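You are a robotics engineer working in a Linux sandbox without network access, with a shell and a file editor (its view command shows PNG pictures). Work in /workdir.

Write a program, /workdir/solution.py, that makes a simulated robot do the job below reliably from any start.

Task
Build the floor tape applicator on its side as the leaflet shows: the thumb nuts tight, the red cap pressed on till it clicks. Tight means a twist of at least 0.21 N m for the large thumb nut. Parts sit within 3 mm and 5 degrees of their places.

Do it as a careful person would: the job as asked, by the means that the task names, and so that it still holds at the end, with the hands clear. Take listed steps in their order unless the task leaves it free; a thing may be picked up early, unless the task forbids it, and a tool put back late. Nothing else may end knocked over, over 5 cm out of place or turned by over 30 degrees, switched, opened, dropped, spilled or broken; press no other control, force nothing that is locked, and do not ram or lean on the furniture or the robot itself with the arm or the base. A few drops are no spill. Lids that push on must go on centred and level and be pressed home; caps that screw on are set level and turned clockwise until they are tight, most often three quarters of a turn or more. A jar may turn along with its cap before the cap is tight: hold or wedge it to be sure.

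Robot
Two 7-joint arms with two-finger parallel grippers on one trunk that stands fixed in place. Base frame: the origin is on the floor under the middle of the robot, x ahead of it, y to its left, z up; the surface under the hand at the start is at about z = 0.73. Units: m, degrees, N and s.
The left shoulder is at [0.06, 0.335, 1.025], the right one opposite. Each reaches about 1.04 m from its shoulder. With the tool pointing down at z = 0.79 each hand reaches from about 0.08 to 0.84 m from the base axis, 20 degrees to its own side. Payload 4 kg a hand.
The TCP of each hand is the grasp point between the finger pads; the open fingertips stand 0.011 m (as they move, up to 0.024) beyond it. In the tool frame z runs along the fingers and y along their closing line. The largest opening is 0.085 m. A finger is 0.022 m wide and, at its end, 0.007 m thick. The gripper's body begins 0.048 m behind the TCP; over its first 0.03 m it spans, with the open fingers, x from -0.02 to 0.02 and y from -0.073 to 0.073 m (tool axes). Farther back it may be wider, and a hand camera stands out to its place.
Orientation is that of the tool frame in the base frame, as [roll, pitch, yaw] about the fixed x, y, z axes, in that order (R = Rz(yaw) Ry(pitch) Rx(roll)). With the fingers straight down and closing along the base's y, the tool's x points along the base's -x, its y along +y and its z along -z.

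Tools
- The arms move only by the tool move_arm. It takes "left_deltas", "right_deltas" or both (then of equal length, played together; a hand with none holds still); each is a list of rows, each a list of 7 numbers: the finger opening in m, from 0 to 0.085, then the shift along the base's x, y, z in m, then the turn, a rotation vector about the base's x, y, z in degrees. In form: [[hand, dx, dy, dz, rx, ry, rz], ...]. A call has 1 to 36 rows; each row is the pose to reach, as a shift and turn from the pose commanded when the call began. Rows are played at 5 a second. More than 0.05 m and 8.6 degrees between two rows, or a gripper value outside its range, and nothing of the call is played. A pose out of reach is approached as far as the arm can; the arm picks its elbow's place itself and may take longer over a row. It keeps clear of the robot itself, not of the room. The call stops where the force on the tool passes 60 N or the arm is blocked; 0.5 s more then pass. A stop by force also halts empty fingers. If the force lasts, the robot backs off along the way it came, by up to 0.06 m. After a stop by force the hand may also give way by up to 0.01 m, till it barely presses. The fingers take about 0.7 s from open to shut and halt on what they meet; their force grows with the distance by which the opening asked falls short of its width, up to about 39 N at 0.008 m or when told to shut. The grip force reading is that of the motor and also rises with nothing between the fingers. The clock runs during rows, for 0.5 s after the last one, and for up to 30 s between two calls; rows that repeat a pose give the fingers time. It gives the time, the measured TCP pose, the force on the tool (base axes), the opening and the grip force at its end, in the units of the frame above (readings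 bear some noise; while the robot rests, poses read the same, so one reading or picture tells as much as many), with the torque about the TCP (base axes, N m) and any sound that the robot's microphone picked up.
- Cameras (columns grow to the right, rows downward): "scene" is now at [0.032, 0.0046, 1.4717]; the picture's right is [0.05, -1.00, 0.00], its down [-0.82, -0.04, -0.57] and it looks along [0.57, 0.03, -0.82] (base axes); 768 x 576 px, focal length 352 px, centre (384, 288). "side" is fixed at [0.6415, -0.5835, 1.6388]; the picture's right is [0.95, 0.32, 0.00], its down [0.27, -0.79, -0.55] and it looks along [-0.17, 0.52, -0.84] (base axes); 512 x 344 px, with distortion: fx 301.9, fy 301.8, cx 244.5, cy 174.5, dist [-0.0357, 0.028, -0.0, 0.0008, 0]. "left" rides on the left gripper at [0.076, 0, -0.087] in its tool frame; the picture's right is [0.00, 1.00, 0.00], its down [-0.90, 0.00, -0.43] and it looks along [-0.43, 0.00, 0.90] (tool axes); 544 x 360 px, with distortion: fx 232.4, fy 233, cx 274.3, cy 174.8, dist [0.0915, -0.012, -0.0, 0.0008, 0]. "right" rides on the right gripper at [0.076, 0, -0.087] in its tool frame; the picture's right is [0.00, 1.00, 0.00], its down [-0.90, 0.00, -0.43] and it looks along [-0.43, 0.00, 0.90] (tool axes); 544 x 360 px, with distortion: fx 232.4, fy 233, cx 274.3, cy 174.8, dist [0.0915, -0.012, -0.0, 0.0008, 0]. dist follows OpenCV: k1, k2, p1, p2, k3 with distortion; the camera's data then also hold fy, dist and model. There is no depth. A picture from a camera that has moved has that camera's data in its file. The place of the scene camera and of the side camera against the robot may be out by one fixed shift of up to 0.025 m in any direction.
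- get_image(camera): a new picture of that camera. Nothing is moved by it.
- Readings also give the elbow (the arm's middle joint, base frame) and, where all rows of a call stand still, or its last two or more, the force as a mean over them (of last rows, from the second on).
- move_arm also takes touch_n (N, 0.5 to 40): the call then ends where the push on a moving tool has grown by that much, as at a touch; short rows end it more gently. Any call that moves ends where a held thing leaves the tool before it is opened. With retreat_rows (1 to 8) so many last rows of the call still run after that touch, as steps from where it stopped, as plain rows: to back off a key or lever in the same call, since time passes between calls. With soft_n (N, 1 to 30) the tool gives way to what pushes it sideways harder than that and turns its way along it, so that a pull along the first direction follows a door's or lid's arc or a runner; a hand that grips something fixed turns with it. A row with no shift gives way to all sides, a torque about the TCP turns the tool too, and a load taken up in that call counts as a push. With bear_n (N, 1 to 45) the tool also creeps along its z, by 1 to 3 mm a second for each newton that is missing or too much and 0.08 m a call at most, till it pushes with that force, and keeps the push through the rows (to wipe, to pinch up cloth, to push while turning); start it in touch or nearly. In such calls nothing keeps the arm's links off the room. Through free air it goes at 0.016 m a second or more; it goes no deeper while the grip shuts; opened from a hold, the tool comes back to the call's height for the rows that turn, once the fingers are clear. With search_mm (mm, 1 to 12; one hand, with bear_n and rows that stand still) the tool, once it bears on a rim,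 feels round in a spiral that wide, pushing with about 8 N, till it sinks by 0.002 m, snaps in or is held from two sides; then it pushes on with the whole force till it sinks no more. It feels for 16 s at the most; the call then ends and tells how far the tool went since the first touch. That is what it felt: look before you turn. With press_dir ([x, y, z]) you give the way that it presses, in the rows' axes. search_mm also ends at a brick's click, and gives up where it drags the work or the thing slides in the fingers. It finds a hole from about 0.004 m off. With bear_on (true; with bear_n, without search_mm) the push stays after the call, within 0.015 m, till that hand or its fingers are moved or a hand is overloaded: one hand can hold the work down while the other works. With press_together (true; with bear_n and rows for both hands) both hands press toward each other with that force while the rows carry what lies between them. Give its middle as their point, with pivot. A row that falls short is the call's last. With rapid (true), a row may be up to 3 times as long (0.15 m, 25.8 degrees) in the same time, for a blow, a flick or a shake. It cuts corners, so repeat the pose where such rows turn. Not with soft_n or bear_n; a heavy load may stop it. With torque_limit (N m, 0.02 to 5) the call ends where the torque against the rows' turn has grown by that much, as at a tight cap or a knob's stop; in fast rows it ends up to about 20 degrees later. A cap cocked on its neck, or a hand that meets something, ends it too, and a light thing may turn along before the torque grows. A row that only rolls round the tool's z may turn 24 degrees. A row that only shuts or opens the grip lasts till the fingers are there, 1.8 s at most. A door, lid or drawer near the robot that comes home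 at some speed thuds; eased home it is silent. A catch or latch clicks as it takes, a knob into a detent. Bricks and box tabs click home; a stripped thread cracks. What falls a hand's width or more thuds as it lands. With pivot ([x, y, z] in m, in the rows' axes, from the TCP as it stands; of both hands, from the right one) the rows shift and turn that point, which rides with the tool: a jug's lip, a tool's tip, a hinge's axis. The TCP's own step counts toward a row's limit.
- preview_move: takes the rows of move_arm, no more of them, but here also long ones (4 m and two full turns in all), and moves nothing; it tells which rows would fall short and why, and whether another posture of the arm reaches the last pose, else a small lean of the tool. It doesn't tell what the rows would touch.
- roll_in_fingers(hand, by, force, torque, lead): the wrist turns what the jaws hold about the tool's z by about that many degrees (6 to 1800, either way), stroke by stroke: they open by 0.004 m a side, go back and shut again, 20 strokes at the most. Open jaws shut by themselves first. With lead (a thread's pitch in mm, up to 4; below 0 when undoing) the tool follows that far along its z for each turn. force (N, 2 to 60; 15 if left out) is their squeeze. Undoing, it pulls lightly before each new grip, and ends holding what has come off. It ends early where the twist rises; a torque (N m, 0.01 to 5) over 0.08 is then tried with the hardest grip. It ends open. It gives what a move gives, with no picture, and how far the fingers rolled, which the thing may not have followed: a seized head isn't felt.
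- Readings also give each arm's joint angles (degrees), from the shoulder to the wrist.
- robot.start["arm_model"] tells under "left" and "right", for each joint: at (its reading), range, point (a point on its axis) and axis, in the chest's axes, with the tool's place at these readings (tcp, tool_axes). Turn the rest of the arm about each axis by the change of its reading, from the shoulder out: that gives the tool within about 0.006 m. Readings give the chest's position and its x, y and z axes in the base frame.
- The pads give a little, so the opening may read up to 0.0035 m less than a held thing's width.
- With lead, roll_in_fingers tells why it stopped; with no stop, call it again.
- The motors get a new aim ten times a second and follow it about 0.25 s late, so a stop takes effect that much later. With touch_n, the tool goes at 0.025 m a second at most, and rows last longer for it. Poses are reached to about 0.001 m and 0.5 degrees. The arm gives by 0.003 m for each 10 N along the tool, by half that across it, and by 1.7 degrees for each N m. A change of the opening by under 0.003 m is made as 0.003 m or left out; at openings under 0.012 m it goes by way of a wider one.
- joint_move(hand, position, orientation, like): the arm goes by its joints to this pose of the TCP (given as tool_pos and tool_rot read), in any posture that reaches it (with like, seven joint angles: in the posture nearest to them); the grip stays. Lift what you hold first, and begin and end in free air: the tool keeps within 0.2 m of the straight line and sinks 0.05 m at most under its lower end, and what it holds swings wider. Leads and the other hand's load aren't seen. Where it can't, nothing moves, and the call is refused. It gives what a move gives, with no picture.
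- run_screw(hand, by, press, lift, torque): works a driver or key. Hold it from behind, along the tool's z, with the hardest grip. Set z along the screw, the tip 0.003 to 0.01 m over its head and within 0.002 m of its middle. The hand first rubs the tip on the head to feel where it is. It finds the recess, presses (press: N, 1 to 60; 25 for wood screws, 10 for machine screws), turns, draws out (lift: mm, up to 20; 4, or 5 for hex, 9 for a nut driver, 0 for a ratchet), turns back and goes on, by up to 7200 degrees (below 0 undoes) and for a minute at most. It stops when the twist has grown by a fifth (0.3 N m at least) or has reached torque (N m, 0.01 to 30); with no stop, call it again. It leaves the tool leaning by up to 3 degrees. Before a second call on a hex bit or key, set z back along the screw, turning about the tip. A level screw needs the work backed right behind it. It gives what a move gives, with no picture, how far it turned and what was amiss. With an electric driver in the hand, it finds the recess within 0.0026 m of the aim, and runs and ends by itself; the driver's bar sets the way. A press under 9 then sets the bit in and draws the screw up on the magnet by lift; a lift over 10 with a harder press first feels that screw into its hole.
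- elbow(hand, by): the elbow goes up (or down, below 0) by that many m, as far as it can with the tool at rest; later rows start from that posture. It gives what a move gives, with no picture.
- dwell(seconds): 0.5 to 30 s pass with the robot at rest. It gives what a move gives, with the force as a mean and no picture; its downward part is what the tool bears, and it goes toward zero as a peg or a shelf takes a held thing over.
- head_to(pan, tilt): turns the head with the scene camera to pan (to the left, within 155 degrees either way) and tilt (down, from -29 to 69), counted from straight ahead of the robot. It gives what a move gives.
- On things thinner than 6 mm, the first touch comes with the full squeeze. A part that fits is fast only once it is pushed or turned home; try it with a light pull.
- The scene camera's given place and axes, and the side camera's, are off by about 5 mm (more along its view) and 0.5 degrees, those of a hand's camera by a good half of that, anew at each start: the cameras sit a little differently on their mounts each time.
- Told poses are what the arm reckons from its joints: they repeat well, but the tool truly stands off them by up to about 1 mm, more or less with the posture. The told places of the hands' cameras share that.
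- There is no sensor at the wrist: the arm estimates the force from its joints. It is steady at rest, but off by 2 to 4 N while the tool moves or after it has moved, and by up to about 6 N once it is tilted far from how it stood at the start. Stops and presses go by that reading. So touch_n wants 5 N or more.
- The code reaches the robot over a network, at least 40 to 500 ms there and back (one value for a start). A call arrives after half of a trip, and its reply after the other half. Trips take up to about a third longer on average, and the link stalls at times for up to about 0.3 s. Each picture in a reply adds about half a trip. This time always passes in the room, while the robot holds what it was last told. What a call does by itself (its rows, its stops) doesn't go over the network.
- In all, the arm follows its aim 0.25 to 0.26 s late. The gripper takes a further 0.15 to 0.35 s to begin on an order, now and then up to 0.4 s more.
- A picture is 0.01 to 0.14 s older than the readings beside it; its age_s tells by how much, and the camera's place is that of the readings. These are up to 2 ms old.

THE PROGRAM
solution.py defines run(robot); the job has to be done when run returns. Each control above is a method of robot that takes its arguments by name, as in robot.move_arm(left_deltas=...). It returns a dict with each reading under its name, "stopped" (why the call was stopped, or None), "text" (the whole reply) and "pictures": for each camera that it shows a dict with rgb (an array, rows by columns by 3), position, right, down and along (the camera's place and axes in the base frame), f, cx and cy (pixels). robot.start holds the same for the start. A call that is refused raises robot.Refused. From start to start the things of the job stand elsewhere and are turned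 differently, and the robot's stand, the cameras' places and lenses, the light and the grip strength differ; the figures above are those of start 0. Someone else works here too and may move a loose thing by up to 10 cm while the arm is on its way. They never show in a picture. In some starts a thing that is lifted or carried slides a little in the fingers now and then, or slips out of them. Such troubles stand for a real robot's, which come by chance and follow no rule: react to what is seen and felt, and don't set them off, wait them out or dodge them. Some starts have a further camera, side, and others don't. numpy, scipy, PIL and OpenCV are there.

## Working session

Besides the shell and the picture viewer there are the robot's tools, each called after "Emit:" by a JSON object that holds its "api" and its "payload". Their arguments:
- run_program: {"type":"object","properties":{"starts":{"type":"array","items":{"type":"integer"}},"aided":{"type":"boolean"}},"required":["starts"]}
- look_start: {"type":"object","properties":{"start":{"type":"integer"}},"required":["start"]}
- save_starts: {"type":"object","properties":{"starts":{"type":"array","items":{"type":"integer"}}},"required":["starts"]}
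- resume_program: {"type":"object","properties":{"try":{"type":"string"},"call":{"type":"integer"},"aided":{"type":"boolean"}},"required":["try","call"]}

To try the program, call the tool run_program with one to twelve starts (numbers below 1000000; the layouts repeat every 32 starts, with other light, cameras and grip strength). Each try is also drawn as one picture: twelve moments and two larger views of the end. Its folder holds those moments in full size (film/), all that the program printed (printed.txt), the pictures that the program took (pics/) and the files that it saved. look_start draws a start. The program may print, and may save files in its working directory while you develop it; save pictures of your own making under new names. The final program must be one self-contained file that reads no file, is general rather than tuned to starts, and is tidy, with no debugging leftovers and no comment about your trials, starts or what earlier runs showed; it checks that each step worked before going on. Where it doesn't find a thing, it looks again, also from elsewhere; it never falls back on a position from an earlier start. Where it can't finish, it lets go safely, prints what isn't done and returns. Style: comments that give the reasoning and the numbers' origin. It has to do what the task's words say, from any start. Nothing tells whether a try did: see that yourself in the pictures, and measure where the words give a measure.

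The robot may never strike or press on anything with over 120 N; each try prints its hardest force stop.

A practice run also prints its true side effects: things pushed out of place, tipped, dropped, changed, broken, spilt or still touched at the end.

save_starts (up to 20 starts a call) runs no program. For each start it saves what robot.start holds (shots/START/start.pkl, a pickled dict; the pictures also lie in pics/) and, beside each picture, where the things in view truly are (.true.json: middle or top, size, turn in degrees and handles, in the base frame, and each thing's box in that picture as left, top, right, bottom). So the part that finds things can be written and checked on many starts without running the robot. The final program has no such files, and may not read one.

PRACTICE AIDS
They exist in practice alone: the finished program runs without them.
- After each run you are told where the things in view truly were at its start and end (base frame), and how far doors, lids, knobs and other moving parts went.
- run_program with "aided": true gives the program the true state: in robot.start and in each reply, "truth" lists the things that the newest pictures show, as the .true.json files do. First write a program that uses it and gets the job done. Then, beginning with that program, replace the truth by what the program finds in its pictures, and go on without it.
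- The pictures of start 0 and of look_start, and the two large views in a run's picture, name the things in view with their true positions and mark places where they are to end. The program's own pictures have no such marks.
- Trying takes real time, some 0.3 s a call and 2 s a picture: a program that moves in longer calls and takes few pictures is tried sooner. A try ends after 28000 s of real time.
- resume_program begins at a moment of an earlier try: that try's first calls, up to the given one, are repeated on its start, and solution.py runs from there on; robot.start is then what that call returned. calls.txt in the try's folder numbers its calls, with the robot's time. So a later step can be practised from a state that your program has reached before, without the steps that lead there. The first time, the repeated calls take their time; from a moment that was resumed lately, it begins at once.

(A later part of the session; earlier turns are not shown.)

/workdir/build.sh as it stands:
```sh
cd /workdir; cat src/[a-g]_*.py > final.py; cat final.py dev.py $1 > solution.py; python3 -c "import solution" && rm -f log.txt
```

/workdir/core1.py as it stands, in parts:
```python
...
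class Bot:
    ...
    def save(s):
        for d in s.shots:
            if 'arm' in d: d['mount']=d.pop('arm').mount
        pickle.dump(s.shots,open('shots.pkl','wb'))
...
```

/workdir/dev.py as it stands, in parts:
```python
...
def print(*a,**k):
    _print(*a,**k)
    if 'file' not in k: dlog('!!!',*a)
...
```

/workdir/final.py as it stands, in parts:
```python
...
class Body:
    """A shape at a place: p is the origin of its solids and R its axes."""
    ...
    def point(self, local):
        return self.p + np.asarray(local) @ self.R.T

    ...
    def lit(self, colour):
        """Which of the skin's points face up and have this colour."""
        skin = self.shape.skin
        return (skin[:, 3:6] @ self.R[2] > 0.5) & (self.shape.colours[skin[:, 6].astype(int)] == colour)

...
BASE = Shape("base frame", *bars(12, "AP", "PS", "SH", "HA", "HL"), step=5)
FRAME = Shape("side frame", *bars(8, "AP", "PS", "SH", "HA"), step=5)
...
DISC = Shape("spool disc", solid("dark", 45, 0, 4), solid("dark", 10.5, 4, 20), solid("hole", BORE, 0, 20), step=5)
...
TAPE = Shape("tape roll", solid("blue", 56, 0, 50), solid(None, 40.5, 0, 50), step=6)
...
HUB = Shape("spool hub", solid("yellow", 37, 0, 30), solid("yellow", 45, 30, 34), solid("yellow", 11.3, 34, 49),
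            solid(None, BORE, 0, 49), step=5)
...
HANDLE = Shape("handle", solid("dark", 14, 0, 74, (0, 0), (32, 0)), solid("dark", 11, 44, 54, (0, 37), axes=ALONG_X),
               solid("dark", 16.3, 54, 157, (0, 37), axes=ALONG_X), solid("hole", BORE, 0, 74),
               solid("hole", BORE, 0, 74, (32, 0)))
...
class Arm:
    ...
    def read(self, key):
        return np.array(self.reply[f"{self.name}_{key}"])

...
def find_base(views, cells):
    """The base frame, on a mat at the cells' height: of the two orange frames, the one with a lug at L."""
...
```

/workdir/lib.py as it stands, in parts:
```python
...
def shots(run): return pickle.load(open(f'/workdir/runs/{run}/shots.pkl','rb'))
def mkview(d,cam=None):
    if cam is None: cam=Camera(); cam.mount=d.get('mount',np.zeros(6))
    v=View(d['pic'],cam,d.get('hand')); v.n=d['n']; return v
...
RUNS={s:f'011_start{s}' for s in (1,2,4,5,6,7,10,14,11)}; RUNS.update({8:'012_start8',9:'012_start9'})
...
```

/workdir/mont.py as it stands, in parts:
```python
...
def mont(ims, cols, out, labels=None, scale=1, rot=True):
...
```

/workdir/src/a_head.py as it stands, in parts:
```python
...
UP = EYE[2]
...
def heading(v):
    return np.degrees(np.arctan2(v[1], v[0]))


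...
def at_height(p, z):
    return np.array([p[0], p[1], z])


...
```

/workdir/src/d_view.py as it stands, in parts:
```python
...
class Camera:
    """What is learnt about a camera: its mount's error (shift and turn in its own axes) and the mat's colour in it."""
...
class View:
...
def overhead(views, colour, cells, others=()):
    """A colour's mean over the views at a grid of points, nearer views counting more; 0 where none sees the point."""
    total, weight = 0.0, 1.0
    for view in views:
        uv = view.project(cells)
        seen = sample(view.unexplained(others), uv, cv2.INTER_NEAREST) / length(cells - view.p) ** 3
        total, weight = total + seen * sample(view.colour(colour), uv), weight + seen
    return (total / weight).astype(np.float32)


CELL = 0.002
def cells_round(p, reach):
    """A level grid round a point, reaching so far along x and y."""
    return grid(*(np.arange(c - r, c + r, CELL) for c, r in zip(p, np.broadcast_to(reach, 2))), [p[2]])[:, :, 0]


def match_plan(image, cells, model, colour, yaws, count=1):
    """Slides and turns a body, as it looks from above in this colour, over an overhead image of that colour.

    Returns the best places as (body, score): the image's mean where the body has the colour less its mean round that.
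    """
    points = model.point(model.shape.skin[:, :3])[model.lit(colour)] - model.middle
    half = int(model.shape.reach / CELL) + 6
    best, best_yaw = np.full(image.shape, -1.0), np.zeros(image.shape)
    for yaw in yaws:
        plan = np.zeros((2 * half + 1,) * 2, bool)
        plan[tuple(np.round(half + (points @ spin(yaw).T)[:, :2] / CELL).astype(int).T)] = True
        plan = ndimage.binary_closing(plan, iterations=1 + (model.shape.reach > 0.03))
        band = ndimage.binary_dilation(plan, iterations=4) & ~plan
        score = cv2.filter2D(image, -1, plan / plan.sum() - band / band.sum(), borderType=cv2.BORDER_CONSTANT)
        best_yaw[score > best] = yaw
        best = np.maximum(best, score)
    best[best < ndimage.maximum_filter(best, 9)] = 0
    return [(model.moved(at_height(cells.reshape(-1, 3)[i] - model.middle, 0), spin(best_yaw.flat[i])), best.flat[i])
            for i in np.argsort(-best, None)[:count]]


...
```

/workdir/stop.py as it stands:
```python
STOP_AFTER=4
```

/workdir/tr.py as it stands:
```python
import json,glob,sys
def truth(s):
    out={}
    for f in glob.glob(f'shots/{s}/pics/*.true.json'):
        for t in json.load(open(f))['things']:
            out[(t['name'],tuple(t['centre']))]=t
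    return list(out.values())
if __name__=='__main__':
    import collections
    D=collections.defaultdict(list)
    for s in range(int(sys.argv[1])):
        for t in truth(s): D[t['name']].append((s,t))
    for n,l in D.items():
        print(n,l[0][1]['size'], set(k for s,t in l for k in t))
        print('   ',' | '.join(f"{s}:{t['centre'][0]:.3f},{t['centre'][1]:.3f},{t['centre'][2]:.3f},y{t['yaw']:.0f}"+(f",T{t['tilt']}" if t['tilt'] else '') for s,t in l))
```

```bash
cd /workdir && sed -n 1,260p src/g_job.py
```

```text
# ----------------------------------------------------------------------------------------------------------------------
# The job
# ----------------------------------------------------------------------------------------------------------------------

# The leaflet's steps 2 to 8, in order: the part, its stud, and its underside above the mat in mm, which is the sum of
# what lies under it. In step 1 the base frame is laid down, studs up, as it already lies.
Step = namedtuple("Step", "shape stud seat")
STEPS = [Step(DISC, "S", 12), Step(GUIDE, "G", 12), Step(WHEEL, "A", 12),
         Step(TAPE, "S", 16), Step(SPACER, "A", 28),
         Step(HUB, "S", 36), Step(WHEEL, "A", 70),
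         Step(HANDLE, "H", 12), Step(PRESSURE, "P", 12),
         Step(FRAME, "A", 86),
         Step(WASHER, "A", 94), Step(WASHER, "P", 94), Step(WASHER, "H", 94),
         Step(CAP, "S", 94), Step(NUT, "A", 96), Step(NUT, "P", 96), Step(NUT, "H", 96)]
FREE_TRAVEL = {NUT: 0.008, CAP: 0.006}  # how far above their seats these meet the thread or the catch
LEAD = 0.00125  # an M8 thread's pitch
TIGHT = 0.30  # N m: the 0.21 asked for, with room for the reading's error of about 0.06


def seat_of(step):
    """The part at its place, in the base frame's axes. The handle's second hole goes on the pin L."""
    toward_pin = heading(np.subtract(STUDS["L"], STUDS["H"]))
    return Body(step.shape, np.array([*STUDS[step.stud][:2], step.seat]) * MM, spin(toward_pin * (step.shape is HANDLE)))


class Job:
    def __init__(self, robot):
        self.robot = robot
        self.arms = [Arm(robot, "left"), Arm(robot, "right")]
        self.bench = self.planner = None
        self.held, self.width = None, 0.0  # the part in the working hand, in tool axes, and its width between the pads
        self.last_seen = None  # where the part of the present step was last known to be

    # Getting about ----------------------------------------------------------------------------------------------------

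    def safe_height(self, R):
        """The TCP's height at which the hand and what it holds pass over everything on the mat."""
        points = hand_corners(0, R, 0) if self.held is None else np.vstack([hand_corners(0, R, 0), self.held.surface() @ R.T])
        return self.bench.mat_z + OVER_ALL - points[:, 2].min()

    def rise(self, height=None):
        """Goes straight up, and leans toward the shoulder only after the first 40 mm, if the arm is too short."""
        arm, height = self.arm, height or self.safe_height(self.arm.R)
        if height - arm.p[2] > 0.002:
            top = at_height(arm.p, height)
            if arm.strain(top, arm.R) > 1 and arm.joints(top, arm.R)[1] > 0.7:
                arm.go(at_height(arm.p, min(height, arm.p[2] + 0.04)))
                top = arm.within_reach(top, arm.R)[0]
            arm.go(top, step=0.03)

    def travel(self, arm, p, R, opening=None):
        """Goes over the top of everything to above the pose, with the other arm out of the way."""
        if arm is not self.arm:
            self.park()
            self.arm = arm
        height = max(self.safe_height(arm.R), self.safe_height(R))
        self.rise(height)
        p = at_height(p, max(p[2], height))
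        arm.go(*(arm.within_reach(p, R) if arm.strain(p, R) > 1 else (p, R)), opening)

    def park(self):
        if not self.arm.parked:
            self.travel(self.arm, *self.arm.rest_pose(), FULL_OPEN)
            self.arm.parked = True

    def look_from(self, arm, offset, yaw, pitch=0, centre=None):
        """A picture from a place relative to the rig's middle on the mat. y and yaw count toward the arm's own side."""
        centre = at_height(self.bench.base.middle if centre is None else centre, self.bench.mat_z)
        R = tool_axes(yaw * arm.side, pitch)
        self.travel(arm, *arm.within_reach(centre + np.array(offset) * [1, arm.side, 1], R), FULL_OPEN)
        return arm.look()

    # Looking round ----------------------------------------------------------------------------------------------------

    def find_rig(self):
        """A first, rough place for the base frame, from the head camera."""
        cells = cells_round(np.array([0.55, 0, 0.73 + MAT_THICKNESS]), (0.35, 0.6))
        for pan, tilt in ((0, 55), (25, 50), (-25, 50), (0, 40), (0, 68)):
            self.robot.head_to(pan=pan, tilt=tilt)
            base = find_base([View(self.robot.get_image(camera="scene")["pictures"]["scene"], Camera())], cells)
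            if base:
                self.bench = Bench(base)
                self.planner = Planner(self.bench)
                return
        raise Trouble("the base frame is nowhere to be seen")

    def calibrate(self, arm):
        """Turning the hand shows the camera's sideways error, pitching it the error along the fingers."""
        bench = self.bench
        for height in (0.18, 0.21, 0.16):
            views = [self.look_from(arm, (0, -0.03, height + 0.04), 90)]
            bench.base = find_base(views, cells_round(at_height(bench.base.middle, bench.mat_z), 0.25)) or bench.base
            views += [self.look_from(arm, (0, 0, height), yaw, pitch) for yaw, pitch in ((90, 22), (90, -20), (180, 0), (270, 0))]
            base, score = calibrate(arm.camera, views, bench.base)
            if score > 0.7:
                bench.base = base
                bench.learn_mat_colour(views)
                return views
        raise Trouble(f"the {arm.name} camera can't be calibrated")

    def sweep(self, arm, further=0.0):
        """Overlapping pictures of the arm's half of the table, from three sides."""
        return [self.look_from(arm, (x * (1 + 5 * further), y + further, 0.21), yaw) for x, y, yaw in
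                ((0.09, 0.18, 270), (0.09, 0.34, 270), (0.04, 0.34, 180), (-0.02, 0.34, 90), (-0.02, 0.18, 90))]

    def survey(self):
        views, heights = [], []
        for arm in self.arms:
            views += self.calibrate(arm)
            heights.append(self.bench.base.p[2])
            self.bench.mat_z = np.mean(heights)
            views += self.sweep(arm)
        self.bench.map_table(views)
        self.take_stock(views, self.bench.whole_table())

    def take_stock(self, views, cells):
        """Looks for each part that is neither on the rig nor known to lie somewhere."""
        bench = self.bench
        for shape in RESTS:
            known = [body.shape for body in bench.loose + bench.mounted].count(shape)
            for _ in range([step.shape for step in STEPS].count(shape) - known):
                if not bench.add_found(shape, views, cells):
                    break

    def parts_like(self, shape):
        """The loose parts of this kind. If none is known: looks round where it was last, then all over the table."""
        bench = self.bench
        near = bench.base.middle if self.last_seen is None else self.last_seen
        arm = self.arms[int(near[1] < bench.base.middle[1])]
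        searches = [lambda: [self.look_from(arm, (0, 0, 0.22), yaw, centre=near) for yaw in (100, 180, 260)]]
        searches += [lambda a=a, f=f: [self.look_from(a, (0, 0, 0.22), 270)] + self.sweep(a, f) for f in (0, 0.08)
                     for a in (arm, *(other for other in self.arms if other is not arm))]
        for search in searches:
            if any(body.shape is shape for body in bench.loose):
                break
            views = search()
            bench.refresh(views, near, 1.0)
            self.take_stock(views, bench.whole_table())
        parts = [body for body in bench.loose if body.shape is shape]
        if not parts:
            raise Lost(f"no {shape.name} is to be found")
        return parts

    # Taking a part ----------------------------------------------------------------------------------------------------

    def choose(self, step, refused):
        """A plan straight to the stud or, where that is much worse, to a spare place. Returns it and which it is."""
        parts = self.parts_like(step.shape)
        goal = self.bench.base.carry(seat_of(step)).moved(FREE_TRAVEL.get(step.shape, 0) * UP)
        plan = self.planner.plan(self.arms, parts, [(0, goal)], refused)
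        for part in parts if plan.cost > 4 else ():
            spare = self.planner.plan(self.arms, [part], self.planner.spare_places(step.shape, part), refused)
            if spare.cost + 2 < plan.cost:
                return spare, False
        if np.isinf(plan.cost):
            self.bench.loose.remove(parts[0])  # it may have been seen wrongly
            raise Trouble(f"there is no room to grip the {step.shape.name}")
        return plan, True

    def fetch(self, step, refused):
        """Takes the step's part so that it can go on its stud, standing it up or handing it over on the way if need be."""
        aim = view = None
        for _ in range(14):
            plan, direct = self.choose(step, refused)
            p, R = hand_for(plan.body, plan.held)
            self.last_seen = plan.part.middle
            if view and plan.arm is self.arm and length(plan.part.middle - aim) < 0.02:
                self.take(plan, view, refused)
                if direct:
                    return plan.goal
                self.set_down(plan.goal)
                view = None
            else:
                self.travel(plan.arm, p, R, min(plan.grip.width * MM + 0.03, FULL_OPEN))
                aim, view = plan.part.middle, plan.arm.look()
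                self.bench.refresh([view], aim, 0.14)
        raise Trouble(f"the {step.shape.name} doesn't stay where it was seen")

    def take(self, plan, view, refused):
        arm, bench, name = plan.arm, self.bench, plan.part.shape.name
        width, (p, R) = plan.grip.width * MM, hand_for(plan.body, plan.held)
        if length(turn_vector(R @ arm.R.T)) > 8 or length((p - arm.p)[:2]) > 0.025:
            self.travel(arm, p, R)
        # A last look from just above, as it may have been moved meanwhile.
        over = plan.body.surface()[:, 2].max() + 0.012 - hand_corners(p, R, width)[:, 2].min()
        arm.go(p + over * UP, R, width + 2 * PLAY, step=0.03)
        close = arm.look()
        body, score = bench.measure(plan.body, [close], bench.bodies(but=plan.part))
        if score < FOUND or length(body.middle - plan.body.middle) > 0.008:
            bench.refresh([close], plan.body.middle, 0.0)
            raise Trouble(f"the {name} isn't where it was")
        body = bench.measure(plan.body, [view, close], bench.bodies(but=plan.part))[0]
        held = self.planner.hold(body, plan.grip, plan.pitch)[0]
        p, R = hand_for(body, held)
        arm.go(p + (over - 0.008) * UP, R)
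        if arm.go(p, step=0.004, touch_n=8):
            if arm.p[2] - p[2] > 0.002:
                refused.append((p, R))
                raise Trouble(f"a finger met something beside the {name}")
            arm.go(p + 0.001 * UP)
        gap = arm.grip(0.0)
        if not width - 0.005 < gap < width + 0.003:  # the pads give by up to 3.5 mm
            arm.grip(width + 2 * PLAY)
            refused.append((p, R))
            raise Trouble(f"the fingers shut to {gap / MM:.0f} mm on the {name}")
        bench.loose.remove(plan.part)
        self.held, self.width = in_hand(body, arm.p, arm.R), width
        arm.go(arm.p + 0.012 * UP, step=0.004)

    def holding(self):
        return self.held is not None and abs(self.arm.read("finger_gap") - self.width) < 0.006

    def part_in_hand(self):
        return from_hand(self.held, self.arm.p, self.arm.R)

    def measure_held(self, view):
        """Fits the part in the fingers. The pads fix it across their faces; along them it may have slid or turned."""
        arm, body = self.arm, self.part_in_hand()
        self.last_seen = body.middle
        if not self.holding():
            raise Trouble(f"the {body.shape.name} has slipped out")
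        # The tape roll and the side frame are held beside their weight, and droop.
        droop, twist = (4 if body.shape in (TAPE, FRAME) else 0.7), 1.5 * (body.shape in (HANDLE, FRAME))
        pads = arm.p + (fingertip(self.width) - 0.006) * arm.R[:, 2]

        def judged(body, slack):
            body, edges = fit([view], body, slack, axes=arm.R, about=pads)
            return body, edges + likeness([view], [view.free], body)[0]

        # One picture tells distance poorly, so the hold as it was gripped is kept unless another fits clearly better.
        best, score = judged(body, (1.5, 0.7, 0.4, droop, 2, twist))
        shifts = grid(np.arange(-12, 13, 2), [0], np.arange(-6, 17, 2)).reshape(-1, 3) * MM @ arm.R.T
        guesses = []
        for angle in range(-40, 41, 8):
            turned = body.moved(0, turn(angle * arm.R[:, 1]), pads)
            scores = likeness([view], [view.free], turned, shifts) - 3 * length(shifts)
            guesses.append((scores.max() - abs(angle) / 800, turned.moved(shifts[scores.argmax()])))
        for guess in [best] + [guess for _, guess in sorted(guesses, key=lambda guess: -guess[0])[:3]]:
            other, other_score = judged(guess, (4, 0.7, 4, droop, 8, twist))
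            if other_score - 0.12 > score:
                best, score = other, other_score - 0.12
        self.held = in_hand(best, arm.p, arm.R)
        return score

    def lower(self, goal, height, step, force):
        """Takes the held part down to so far above the goal. Returns how far above that a touch stopped it, or None."""
        p, R = hand_for(goal, self.held)
        if self.arm.go(p + height * UP, R, step=step, touch_n=force):
            return self.arm.p[2] - p[2] - height
        return None

    def lower_and_let_go(self, goal):
        """Down to the goal's height, or as near as the hand gets, and by feel over the last 4 mm."""
        drop = self.planner.release_height(goal, self.held, self.width)
        if self.part_in_hand().p[2] - goal.p[2] < drop + 0.006 or self.lower(goal, drop + 0.004, 0.005, 10) is None:
            self.lower(goal, drop or -0.0015, 0.001, 6)
        self.let_go()
```

```bash
cd /workdir && sed -n 260,510p src/g_job.py; grep -n "def find_base" -A32 tmp_e.py
```

```text
        self.let_go()

    def let_go(self):
        self.last_seen, self.held = self.part_in_hand().middle, None
        self.arm.grip(min(self.width + 0.008, FULL_OPEN))

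    def set_down(self, goal):
        p, R = hand_for(goal, self.held)
        self.travel(self.arm, p, R)
        self.arm.go(p + 0.03 * UP, R, step=0.03)
        self.measure_held(self.arm.look())
        self.lower_and_let_go(goal)
        self.bench.loose.append(goal)
        self.rise()

    # Putting it on ----------------------------------------------------------------------------------------------------

    def aim(self, step, goal):
        """Looks at the part and the rig in one picture, so that the camera's errors cancel. Returns the goal anew."""
        bench, arm = self.bench, self.arm
        view, before, base = arm.look(), self.held, bench.base
        self.measure_held(view)
        bench.track([view], [self.part_in_hand()])
        goal = bench.base.carry(Body(goal.shape, base.local(goal.p), base.R.T @ goal.R))
        if angle_between(before.axis, self.held.axis) > 6 or length(before.p - self.held.p) > 0.008:
            cost, goal = self.planner.placing(arm, self.held, self.width, [(0, goal)])
            if np.isinf(cost):
                raise Trouble(f"the {step.shape.name} has slid too far in the fingers")
        return goal

    def put_on(self, step, goal):
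        arm = self.arm

        def tip():
            return self.bench.base.p[2] + STUDS[step.stud][2] * MM - goal.p[2]

        for attempt in range(6):
            p, R = hand_for(goal, self.held)
            if attempt == 0 or length((p - arm.p)[:2]) > 0.02 or length(turn_vector(R @ arm.R.T)) > 10:
                self.travel(arm, p, R)
                goal = self.aim(step, goal)
                self.travel(arm, *hand_for(goal, self.held)) if length((hand_for(goal, self.held)[0] - arm.p)[:2]) > 0.02 else None
            p, R = hand_for(goal, self.held)
            arm.go(p + (tip() + 0.006) * UP, R, step=0.005)
            goal = self.aim(step, goal)
            if length(hand_for(goal, self.held)[0] - p) > 0.004:
                continue
            p, R = hand_for(goal, self.held)
            arm.go(p + (tip() + 0.003) * UP, R, step=0.002)
            # The stud's chamfer takes up 1.5 mm. A stop within 4 mm of its end means that the part sits on it.
            depth = min(0.007, tip() - 0.002)
            short = self.lower(goal, tip() - depth, 0.001, 6)
            if short is not None and depth - short < 0.003 and step.shape is not TAPE:
                # The touch tells the part's height in the fingers, which the picture tells least well.
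                self.held = in_hand(self.part_in_hand().moved((depth - short - 0.0005) * UP), arm.p, arm.R)
                if attempt == 0 or not self.feel_for_stud():
                    continue
                goal = goal.moved(at_height(self.part_in_hand().p - goal.p, 0))
            self.lower_and_let_go(goal)
            return
        raise Trouble(f"the {step.shape.name} doesn't go on its stud")

    def feel_for_stud(self):
        arm, before = self.arm, self.arm.p
        arm.send([(arm.p, arm.R)] * 3, bear_n=7, search_mm=4, press_dir=[0, 0, -1])
        return before[2] - arm.p[2] > 0.003

    def look_at_seat(self, step):
        """Looks for the step's part along its stud. Returns it in the base frame's axes, or None."""
        bench = self.bench
        seat = bench.base.carry(seat_of(step))
        view = self.arm.look()
        bench.track([view], [seat])
        seat, rig = bench.base.carry(seat_of(step)), bench.rig()
        mask = view.unexplained([body for body in rig if body.shape in STUD_SHAPES.values()])
        shifts = np.arange(0, STUDS[step.stud][2] - step.seat, 2)[:, None] * MM * UP
        hung = seat.moved(shifts[likeness([view], [mask], seat, shifts).argmax()])
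        best = (None, FOUND)
        for guess, slack, bias in ((seat, (5, 5, 0.5) if step.shape is TAPE else (0.5, 0.5, 3), 0),
                                   (hung, (5, 5, 4) if step.shape is TAPE else (0.5, 0.5, 4), -0.1)):
            body, edges = fit([view], guess, (*slack, 0, 0, 2 * (step.shape is HANDLE)), others=rig)
            score = edges + likeness([view], [mask], body)[0] + bias
            if score > best[1]:
                best = Body(body.shape, bench.base.local(body.p), bench.base.R.T @ body.R), score
        return best[0]

    def check_seat(self, step):
        """Whether the part is on its stud and down on its seat; a nut or the cap need only be on the stud's end."""
        body, seat = self.look_at_seat(step), seat_of(step)
        if body is None:
            return False
        if length((body.p - seat.p)[:2]) < 0.002 and body.p[2] - seat.p[2] < 0.0025 + 1.4 * FREE_TRAVEL.get(step.shape, 0):
            self.bench.mounted.append(body if step.shape in FREE_TRAVEL or step.shape is TAPE else seat)
            return True
        self.bench.loose.append(self.bench.base.carry(body))
        return False

    # Making fast ------------------------------------------------------------------------------------------------------

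    def over_stud(self, step, height):
        return self.bench.base.point(np.array([*STUDS[step.stud][:2], height]) * MM)

    def handiest_arm(self, step):
        """The arm that best reaches the stud with its fingers straight down."""
        p = self.over_stud(step, 160)
        return min(self.arms, key=lambda arm: self.planner.ease(arm, p, tool_axes(arm.middle_yaw(p))) + 0.2 * arm.parked)

    def twist(self):
        """The clockwise twist on the nut, as a mean over a second at rest."""
        self.arm.send([(self.arm.p, self.arm.R)] * 5)
        return float(self.arm.read("wrist_torque")[2])

    def tighten(self, step):
        """Turns the nut clockwise in strokes of 260 degrees till it takes the twist."""
        bench, arm, width = self.bench, self.handiest_arm(step), 0.029
        # The fingertips stay 3 mm over the nut's seat, so that the pads hold it over all of its way down.
        height = step.seat + 3 + fingertip(width) / MM
        start = arm.middle_yaw(self.over_stud(step, height)) + 130
        self.travel(arm, self.over_stud(step, height), tool_axes(start), width + 0.012)
        idle = []
        for _ in range(16):  # the thread is some 7 turns long
            # A grip beside the nut's axis would drag the rig round, so the rig is measured before each stroke.
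            bench.track([arm.look()])
            p = self.over_stud(step, height)
            if length((p - arm.p)[:2]) > 0.005:
                self.travel(arm, p, tool_axes(start))
                continue
            if arm.go(p, step=0.004, touch_n=10):
                raise Trouble("a finger met something beside the nut")
            if not width - 0.005 < arm.grip(0.0) < width + 0.003:
                raise Lost(f"the nut on {step.stud} isn't between the fingers")
            while arm.yaw > start - 255:
                yaws = np.arange(arm.yaw - 10, start - 266, -10)
                if not arm.send([(p - (start - yaw) / 360 * LEAD * UP, tool_axes(yaw)) for yaw in yaws], torque_limit=0.22):
                    idle.append(self.twist())
                    if idle[-1] < 0.15:
                        break
                    idle.pop()
                # The reading has a bias from the joints' friction, which the free strokes have shown.
                zero, twist = np.median(idle + [0.05]), self.twist()
                for _ in range(10):
                    if twist - zero > TIGHT or twist - zero < 0.08:
                        break
                    arm.send([(arm.p, tool_axes(arm.yaw - 4))])
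                    twist = self.twist()
                # 40 degrees on from a first twist only a grip that slips at its limit shows less than that.
                if twist - zero > 0.23:
                    arm.grip(width + 0.012)
                    return
            arm.grip(width + 0.012)
            arm.send([(p, tool_axes(yaw)) for yaw in np.linspace(arm.yaw, start, 15)[1:]])
        raise Trouble(f"the nut on {step.stud} doesn't get tight")

    def press_cap(self, step):
        """Presses on the cap with shut fingers till it clicks, or with more than the 45 N that a push fit may need."""
        arm = self.handiest_arm(step)
        top = step.seat + (CAP.height + fingertip(0)) / MM
        self.travel(arm, self.over_stud(step, top + 25), tool_axes(arm.middle_yaw(self.over_stud(step, top)) + 60), 0.0)
        self.bench.track([arm.look()])
        arm.go(self.over_stud(step, top + 16))
        arm.go(self.over_stud(step, top), step=0.002, touch_n=6)
        for force in (20, 32, 45):
            arm.send([(arm.p, arm.R)] * 8, bear_n=force)
            if "click" in arm.reply["text"]:
                return

    def make_fast(self, step):
        (self.tighten if step.shape is NUT else self.press_cap)(step)
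        self.rise()
        self.arm.grip(0.05)
        self.bench.mounted.pop()
        body = self.look_at_seat(step)
        self.bench.mounted.append(body or seat_of(step))
        if body is None or body.p[2] - step.seat * MM > 0.0025:
            raise Trouble(f"the {step.shape.name} on {step.stud} isn't home")

    # The whole --------------------------------------------------------------------------------------------------------

    def recover(self):
        """Gets the hand empty and up in free air. What it still holds is put on bare mat."""
        arm = self.arm
        arm.assume(*arm.measured())
        if self.holding():
            self.rise()
            cost, goal = self.planner.placing(arm, self.held, self.width, self.planner.spare_places(self.held.shape))
            if np.isfinite(cost):
                self.set_down(goal)
            else:
                self.lay_down()
        elif self.held is not None:
            self.last_seen, self.held = self.part_in_hand().middle, None
        if arm.opening == 0:
            arm.grip(min(float(arm.read("finger_gap")) + 0.01, FULL_OPEN))
        self.rise()

    def lay_down(self):
        """Lowers the held part as it hangs onto bare mat, and leaves it to be found again."""
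        arm = self.arm
        spot = min((goal.middle for _, goal in self.planner.spare_places(self.held.shape)), key=lambda p: length(p - arm.shoulder))
        self.travel(arm, arm.p + at_height(spot - self.part_in_hand().middle, 0), arm.R)
        arm.go(arm.p - (self.part_in_hand().surface()[:, 2].min() - self.bench.mat_z + 0.005) * UP, step=0.004, touch_n=7)
        self.let_go()

    def do(self, number, step):
        refused, upset = [], False
        for _ in range(8):
            try:
                if upset:
                    self.recover()
                if len(self.bench.mounted) <= number:
                    self.put_on(step, self.fetch(step, refused))
                    self.rise()
                    if not self.check_seat(step):
                        raise Trouble(f"the {step.shape.name} isn't on its seat")
                if step.shape in FREE_TRAVEL:
                    self.make_fast(step)
                return
            except Trouble as trouble:
                print(f"{step.shape.name} on {step.stud}: {trouble}")
                upset = True
        raise Lost(f"the {step.shape.name} couldn't be put on {step.stud}")

    def run(self):
        done = 0
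        try:
            for arm in self.arms:
                arm.unfold()
            self.find_rig()
            self.survey()
            for step in STEPS:
                self.do(done, step)
                done += 1
        except (Trouble, Lost) as trouble:
            print(f"Stopped: {trouble}. Not done: " + ", ".join(f"{s.shape.name} on {s.stud}" for s in STEPS[done:]))
        else:
            print("The applicator is built.")
        for action in (self.recover, self.park) if self.bench else ():
            try:
                action()
            except Trouble as trouble:
                print(f"While withdrawing: {trouble}")


def run(robot):
    Job(robot).run()
2:def find_base(view, low, high, z):
3-    """The base frame: of the two orange frames, the one with a lug at L."""
4-    cells = table_cells(low, high, z + BASE.height)
5-    image = overhead([view], [view.orange()], cells)[0]
6-    for _ in range(2):
7-        frame, score = match_section(image, cells, FRAME, 0.004, range(0, 360, 4))
8-        base = Body(BASE, at_height(frame.p, z), frame.R)
9-        lug = length(cells - base.point(np.append(STUDS["L"][:2], 12) * MM)) < 0.008
10-        if score > 0.4 and lug.any() and image[lug].mean() > 0.4:
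11-            return base
12-        image[inside(FRAME.solids, (cells - at_height(frame.p, z + 0.008)) @ frame.R)] = 0
13-    return None
14-
15-
16-def run(robot):
17-    left, right = Arm(robot, "left"), Arm(robot, "right")
18-    left.unfold(); right.unfold()
19-    robot.head_to(pan=0, tilt=55)
20-    scene = View(robot.get_image(camera="scene")["pictures"]["scene"], Camera())
21-    base = find_base(scene, (0.2, -0.6), (0.85, 0.6), 0.74)
22-    for arm in (left, right):
23-        s = arm.side; views = []
24-        c = at_height(base.middle, 0.74)
25-        arm.go(*arm.within_reach(c + [0, -0.03 * s, 0.22], tool_axes(90 * s))); views.append(arm.look())
26-        cells = table_cells(c - 0.19, c + 0.19, 0.752)
27-        base = match_section(overhead(views, [views[0].orange()], cells)[0], cells, BASE, 0.0119, heading(base.R[:, 0]) + np.arange(-6, 7, 2))[0]
28-        c = at_height(base.middle, 0.74)
29-        for yaw, pitch, z in ((90, 22, 0.18), (90, -20, 0.18), (180, 0, 0.165), (270, 0, 0.165)):
30-            arm.go(*arm.within_reach(c + [0, 0, z], tool_axes(yaw * s, pitch))); views.append(arm.look())
31-        base, q = calibrate(arm.camera, views, base)
32-        print(arm.name, (base.p / MM).round(1), round(heading(base.R[:, 0]), 2), (arm.camera.mount * [1e3, 1e3, 1e3, 57.3, 57.3, 57.3]).round(2), round(q, 2), arm.read('time') if 0 else arm.reply['time'])
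33-        y0 = base.p[1] - 0.085
34-        far = 0.335 if s > 0 else 0.36
```

```bash
cd /workdir && cat > t23.py <<'E'
from lib import *
S=shots('013_start0')
cells = cells_round(np.array([0.55, 0, 0.74]), (0.35, 0.6))
ims=[]
for d in S[:3]:
    v=View(d['pic'],Camera())
    model, top = Body(BASE, cells[0, 0]), cells + BASE.height * UP
    image = overhead([v], "orange", top)
    print(image.max())
    for b,s in match_plan(image, cells, model, "orange", range(0, 360, 3), 3): print(b.p,heading(b.R[:,0]),s)
    ims.append(v.rgb.astype(np.uint8)[::2,::2]); ims.append(np.dstack([image*255]*3).astype(np.uint8)[::-1,::-1])
print(open('mont.py').read())
from PIL import Image
W=Image.new('RGB',(1000,1060))
for i,im in enumerate(ims): W.paste(Image.fromarray(im),((i%2)*390,(i//2)*352))
W.save('v/a.png')
E
OMP_NUM_THREADS=1 python3 t23.py
```

```text
0.65115917
[0.42 0.09 0.74] -90.00000000000001 0.2109030932188034
[0.38 0.42 0.74] -90.00000000000001 0.19228611886501312
[ 0.5  -0.05  0.74] 75.0 0.13782146573066711
0.64506817
[0.42 0.09 0.74] -90.00000000000001 0.21904762089252472
[0.38 0.42 0.74] -90.00000000000001 0.19235347211360931
[ 0.5  -0.05  0.74] 75.0 0.13403476774692535
0.6447607
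[0.42 0.09 0.74] -90.00000000000001 0.21834814548492432
[0.38 0.42 0.74] -90.00000000000001 0.19215558469295502
[ 0.5  -0.04  0.74] 75.0 0.14180754125118256
from PIL import Image, ImageDraw
import numpy as np
def mont(ims, cols, out, labels=None, scale=1, rot=True):
    ims=[Image.fromarray(np.ascontiguousarray(i)) if isinstance(i,np.ndarray) else i for i in ims]
    if rot: ims=[i.rotate(180) for i in ims]
    if scale!=1: ims=[i.resize((int(i.width*scale),int(i.height*scale)),Image.LANCZOS) for i in ims]
    w=max(i.width for i in ims); h=max(i.height for i in ims)
    W=Image.new('RGB',(cols*w,-(-len(ims)//cols)*h))
    for k,i in enumerate(ims):
        if labels: ImageDraw.Draw(i).text((3,3),str(labels[k]),fill=(255,255,0))
        W.paste(i,(k%cols*w,k//cols*h))
    W.save(out)
```

View /workdir/v/a.png

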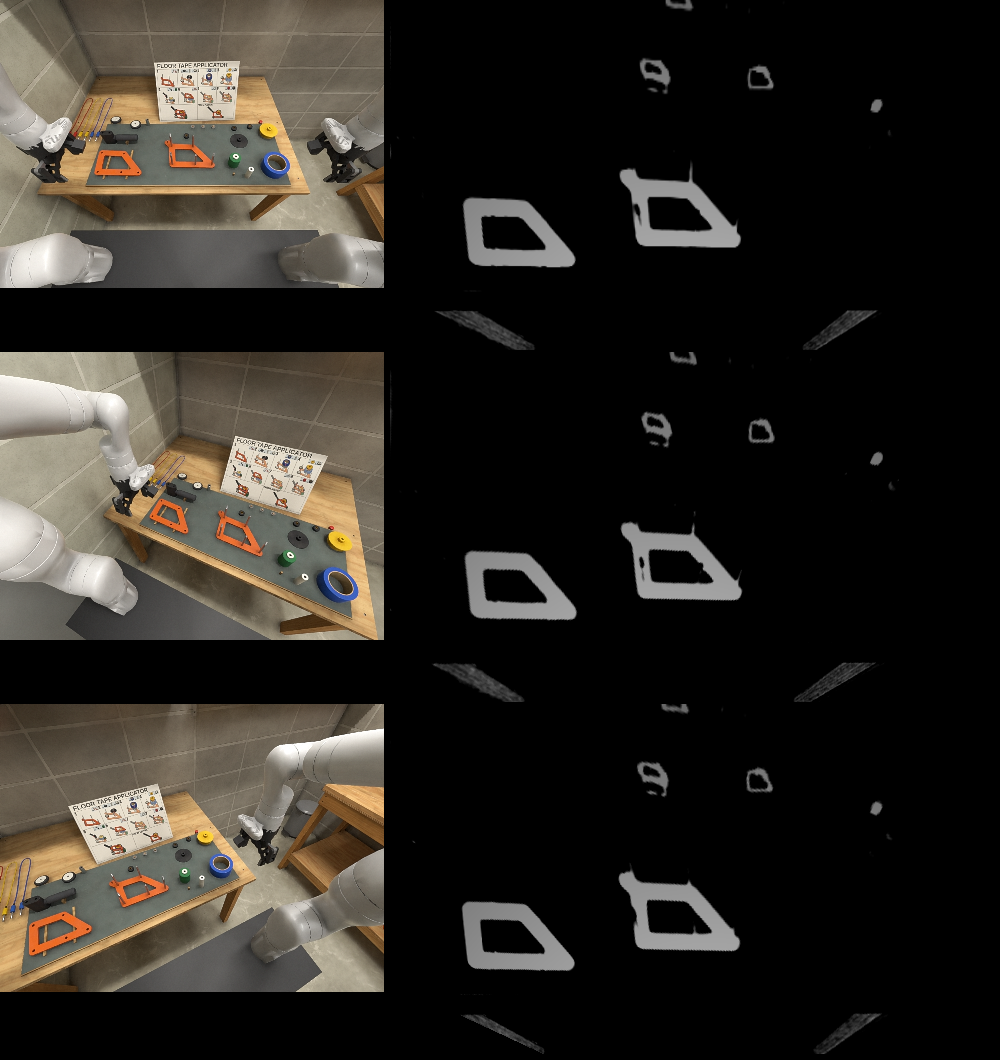

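```bash
cd /workdir && sed -i 's/    total, weight = 0.0, 1.0/    total, weight = 0.0, 0.01/' src/d_view.py && cat > t24.py <<'E'
from lib import *
ims=[]
for sh,col in ((BASE,'orange'),(FRAME,'orange'),(TAPE,'blue'),(DISC,'dark'),(HANDLE,'dark'),(HUB,'yellow')):
    model=Body(sh,np.zeros(3))
    points = model.point(model.shape.skin[:, :3])[model.lit(col)] - model.middle
    half = 80
    plan = np.zeros((2 * half + 1,) * 2, bool)
    plan[tuple(np.round(half + (points)[:, :2] / CELL).astype(int).T)] = True
    p2 = ndimage.binary_closing(plan, iterations=1 + (model.shape.reach > 0.03))
    ims.append(np.dstack([plan*255,p2*255,p2*0]).astype(np.uint8))
mont(ims,3,'v/a.png',scale=2)
E
OMP_NUM_THREADS=1 python3 t24.py; OMP_NUM_THREADS=1 python3 t23.py | head -4; python3 t24.py
```

```text
0.99467134
[0.42 0.09 0.74] -90.00000000000001 0.3338569104671478
[0.38 0.42 0.74] -90.00000000000001 0.3208906054496765
[ 0.5  -0.05  0.74] 75.0 0.223855122923851
```

View /workdir/v/a.png

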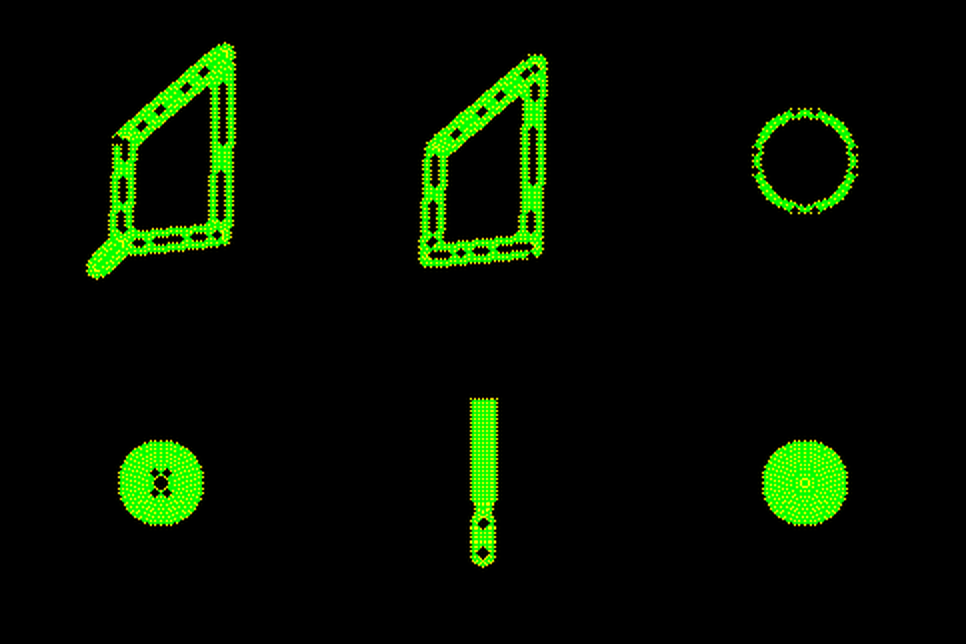

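```bash
cd /workdir && sed -i 's/plan = ndimage.binary_closing(plan, iterations=1 + (model.shape.reach > 0.03))/plan = ndimage.binary_closing(plan, np.ones((3, 3)), 1 + (model.shape.reach > 0.03))/' src/d_view.py && cat > t23.py <<'E'
from lib import *
cells = cells_round(np.array([0.55, 0, 0.74]), (0.35, 0.6))
for run in ['013_start0']+list(RUNS.values()):
    S=shots(run); d=S[0]
    if d['cam']!='scene': print(run,'no scene'); continue
    v=View(d['pic'],Camera())
    model, top = Body(BASE, cells[0, 0]), cells + BASE.height * UP
    image = overhead([v], "orange", top)
    t=time.time(); b=find_base([v],cells); t=time.time()-t
    print(run,[round(s,2) for b_,s in match_plan(image, cells, model, "orange", range(0, 360, 3), 3)], b and b.p*1e3, round(t,1))
    if len(S)>6:
        v=mkview(S[1],Camera()); c=cells_round(at_height(b.middle,0.74),0.25); b=find_base([v],c); print('    ',b and b.p*1e3)
E
OMP_NUM_THREADS=1 python3 t23.py
```

```text
013_start0 [np.float64(0.49), np.float64(0.47), np.float64(0.3)] [420.7   93.82 740.  ] 0.8
011_start1 [np.float64(0.61), np.float64(0.59), np.float64(0.33)] [414.7    5.82 740.  ] 0.8
     [442.7    1.82 740.  ]
011_start2 [np.float64(0.5), np.float64(0.49), np.float64(0.31)] [386.7   21.82 740.  ] 0.8
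     [384.7   -4.18 740.  ]
011_start4 [np.float64(0.55), np.float64(0.52), np.float64(0.32)] [428.7   69.82 740.  ] 0.8
     [436.7   51.82 740.  ]
011_start5 [np.float64(0.62), np.float64(0.6), np.float64(0.32)] [498.7   71.82 740.  ] 0.8
     [488.7   49.82 740.  ]
011_start6 [np.float64(0.54), np.float64(0.5), np.float64(0.3)] [468.7   53.82 740.  ] 0.8
     [484.7   49.82 740.  ]
011_start7 [np.float64(0.45), np.float64(0.44), np.float64(0.29)] [496.7   97.82 740.  ] 0.8
     [490.7   99.82 740.  ]
011_start10 [np.float64(0.51), np.float64(0.49), np.float64(0.3)] [416.7    1.82 740.  ] 0.8
     [440.7   -0.18 740.  ]
011_start14 [np.float64(0.56), np.float64(0.53), np.float64(0.31)] [432.7   65.82 740.  ] 0.8
     [436.7   47.82 740.  ]
011_start11 [np.float64(0.42), np.float64(0.42), np.float64(0.42)] [486.92  70.62 740.  ] 0.8
     [486.7   45.82 740.  ]
012_start8 [np.float64(0.53), np.float64(0.53), np.float64(0.32)] [538.7  -10.18 740.  ] 0.8
     [538.7   -4.18 740.  ]
012_start9 [np.float64(0.56), np.float64(0.53), np.float64(0.31)] [388.7   39.82 740.  ] 0.8
     [386.7   47.82 740.  ]
```

```bash
cd /workdir && sed -i 's/range(0, 360, 3), 3):/range(0, 360, 3), 8):/; s/if score > 0.4 and lug.any()/if score > 0.36 and lug.any()/' src/e_bench.py && cat > t24.py <<'E'
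from lib import *
cells = cells_round(np.array([0.55, 0, 0.74]), (0.35, 0.6))
d=shots('011_start11')[0]
v=View(d['pic'],Camera())
model, top = Body(BASE, cells[0, 0]), cells + BASE.height * UP
image = overhead([v], "orange", top)
for b_,s in match_plan(image, cells, model, "orange", range(0, 360, 3), 8): print(b_.p*1e3,heading(b_.R[:,0]),s)
mont([v.rgb.astype(np.uint8),np.dstack([image*255]*3).astype(np.uint8)[::-1,::-1]],2,'v/a.png',rot=False)
E
OMP_NUM_THREADS=1 python3 t24.py
```

```text
[434.7  407.82 740.  ] -90.00000000000001 0.42214593291282654
[486.92  70.62 740.  ] -87.0 0.42006272077560425
[474.7   73.82 740.  ] -90.00000000000001 0.41904541850090027
[434.7  391.82 740.  ] -90.00000000000001 0.41802874207496643
[446.7  399.82 740.  ] -90.00000000000001 0.3827093839645386
[474.7   55.82 740.  ] -90.00000000000001 0.34968847036361694
[558.17 -62.65 740.  ] 75.0 0.28420236706733704
[529.3  270.18 740.  ] 89.99999999999999 0.28204187750816345
```

View /workdir/v/a.png

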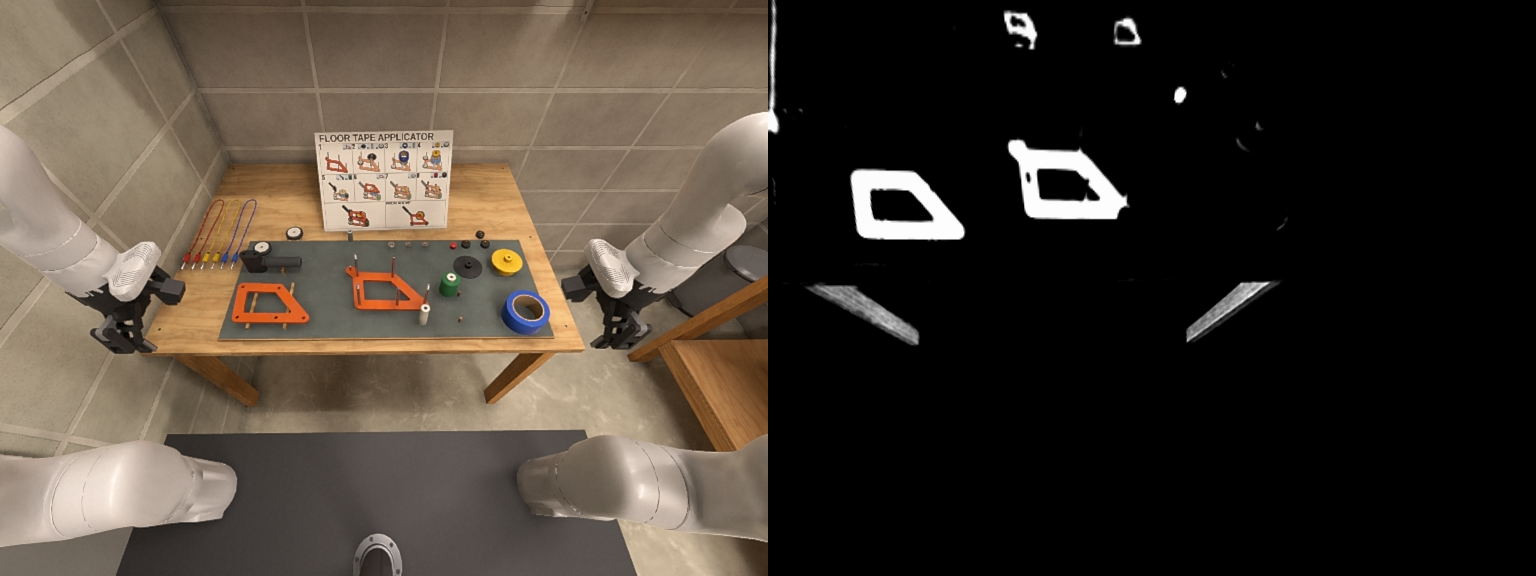

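```bash
cd /workdir && sed -i 's/if score > 0.36 and lug.any()/if score > 0.33 and lug.any()/' src/e_bench.py && ./build.sh stop.py
```

```text
(no output)
```

Emit:
{"api": "run_program", "payload": {"starts": [0], "aided": true}}

```text
start 0: the program ran to its end; ended at 364 s after 188 calls; force stops 0; side effects: none; picture: runs/014_start0/film.png
truly, at the start (base frame, m): applicator wheel middle [0.72, 0.432, 0.743], turned -86.0 degrees; applicator wheel middle [0.682, 0.314, 0.748], turned -172.0 degrees; axle spacer middle [0.686, 0.247, 0.761], turned -58.0 degrees; pressure roller middle [0.442, -0.18, 0.777], turned 92.0 degrees; guide roller middle [0.381, -0.235, 0.777], turned 75.0 degrees; spool disc middle [0.578, -0.23, 0.75], turned -90.0 degrees; blue court tape roll middle [0.425, -0.363, 0.765], turned -4.0 degrees; spool hub middle [0.625, -0.384, 0.765], turned 79.0 degrees; applicator handle middle [0.573, 0.364, 0.777], turned -90.0 degrees; side frame middle [0.446, 0.345, 0.752], turned -90.0 degrees; steel washer middle [0.668, 0.005, 0.749], turned -90.0 degrees; steel washer middle [0.668, -0.05, 0.749], turned -90.0 degrees; steel washer middle [0.668, -0.105, 0.749], turned -90.0 degrees; large thumb nut middle [0.605, 0.039, 0.747], turned 105.0 degrees; large thumb nut middle [0.656, -0.215, 0.747], turned 109.0 degrees; large thumb nut middle [0.668, -0.301, 0.747], turned -90.0 degrees
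truly, at the end (base frame, m): applicator wheel middle [0.72, 0.432, 0.743], turned -86.0 degrees; applicator wheel middle [0.438, 0.099, 0.76], turned -155.0 degrees; axle spacer middle [0.686, 0.247, 0.761], turned -58.0 degrees; pressure roller middle [0.442, -0.18, 0.777], turned 92.0 degrees; guide roller middle [0.436, -0.005, 0.789], turned -1.0 degrees; spool disc middle [0.533, 0.006, 0.762], turned -60.0 degrees; blue court tape roll middle [0.429, -0.368, 0.765], turned -5.0 degrees; spool hub middle [0.625, -0.384, 0.765], turned 79.0 degrees; applicator handle middle [0.573, 0.364, 0.777], turned -90.0 degrees; side frame middle [0.446, 0.345, 0.752], turned -90.0 degrees; steel washer middle [0.668, 0.005, 0.749], turned -90.0 degrees; steel washer middle [0.668, -0.05, 0.749], turned -90.0 degrees; steel washer middle [0.668, -0.105, 0.749], turned -90.0 degrees; large thumb nut middle [0.605, 0.039, 0.747], turned 105.0 degrees; large thumb nut middle [0.656, -0.215, 0.747], turned 109.0 degrees; large thumb nut middle [0.668, -0.301, 0.747], turned -90.0 degrees
tape roll on S: the fingers shut to 20 mm on the tape roll
tape roll on S: the fingers shut to 20 mm on the tape roll
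tape roll on S: the fingers shut to 20 mm on the tape roll
tape roll on S: the fingers shut to 20 mm on the tape roll
tape roll on S: the fingers shut to 20 mm on the tape roll
tape roll on S: the fingers shut to 20 mm on the tape roll
tape roll on S: the fingers shut to 20 mm on the tape roll
tape roll on S: the fingers shut to 20 mm on the tape roll
Stopped: the tape roll couldn't be put on S. Not done: tape roll on S, spacer on A, spool hub on S, wheel on A, handle on H, pressure roller on P, side frame on A, washer on A, washer on P, washer on H, red cap on S, thumb nut on A, thumb nut on P, thumb nut on H
```

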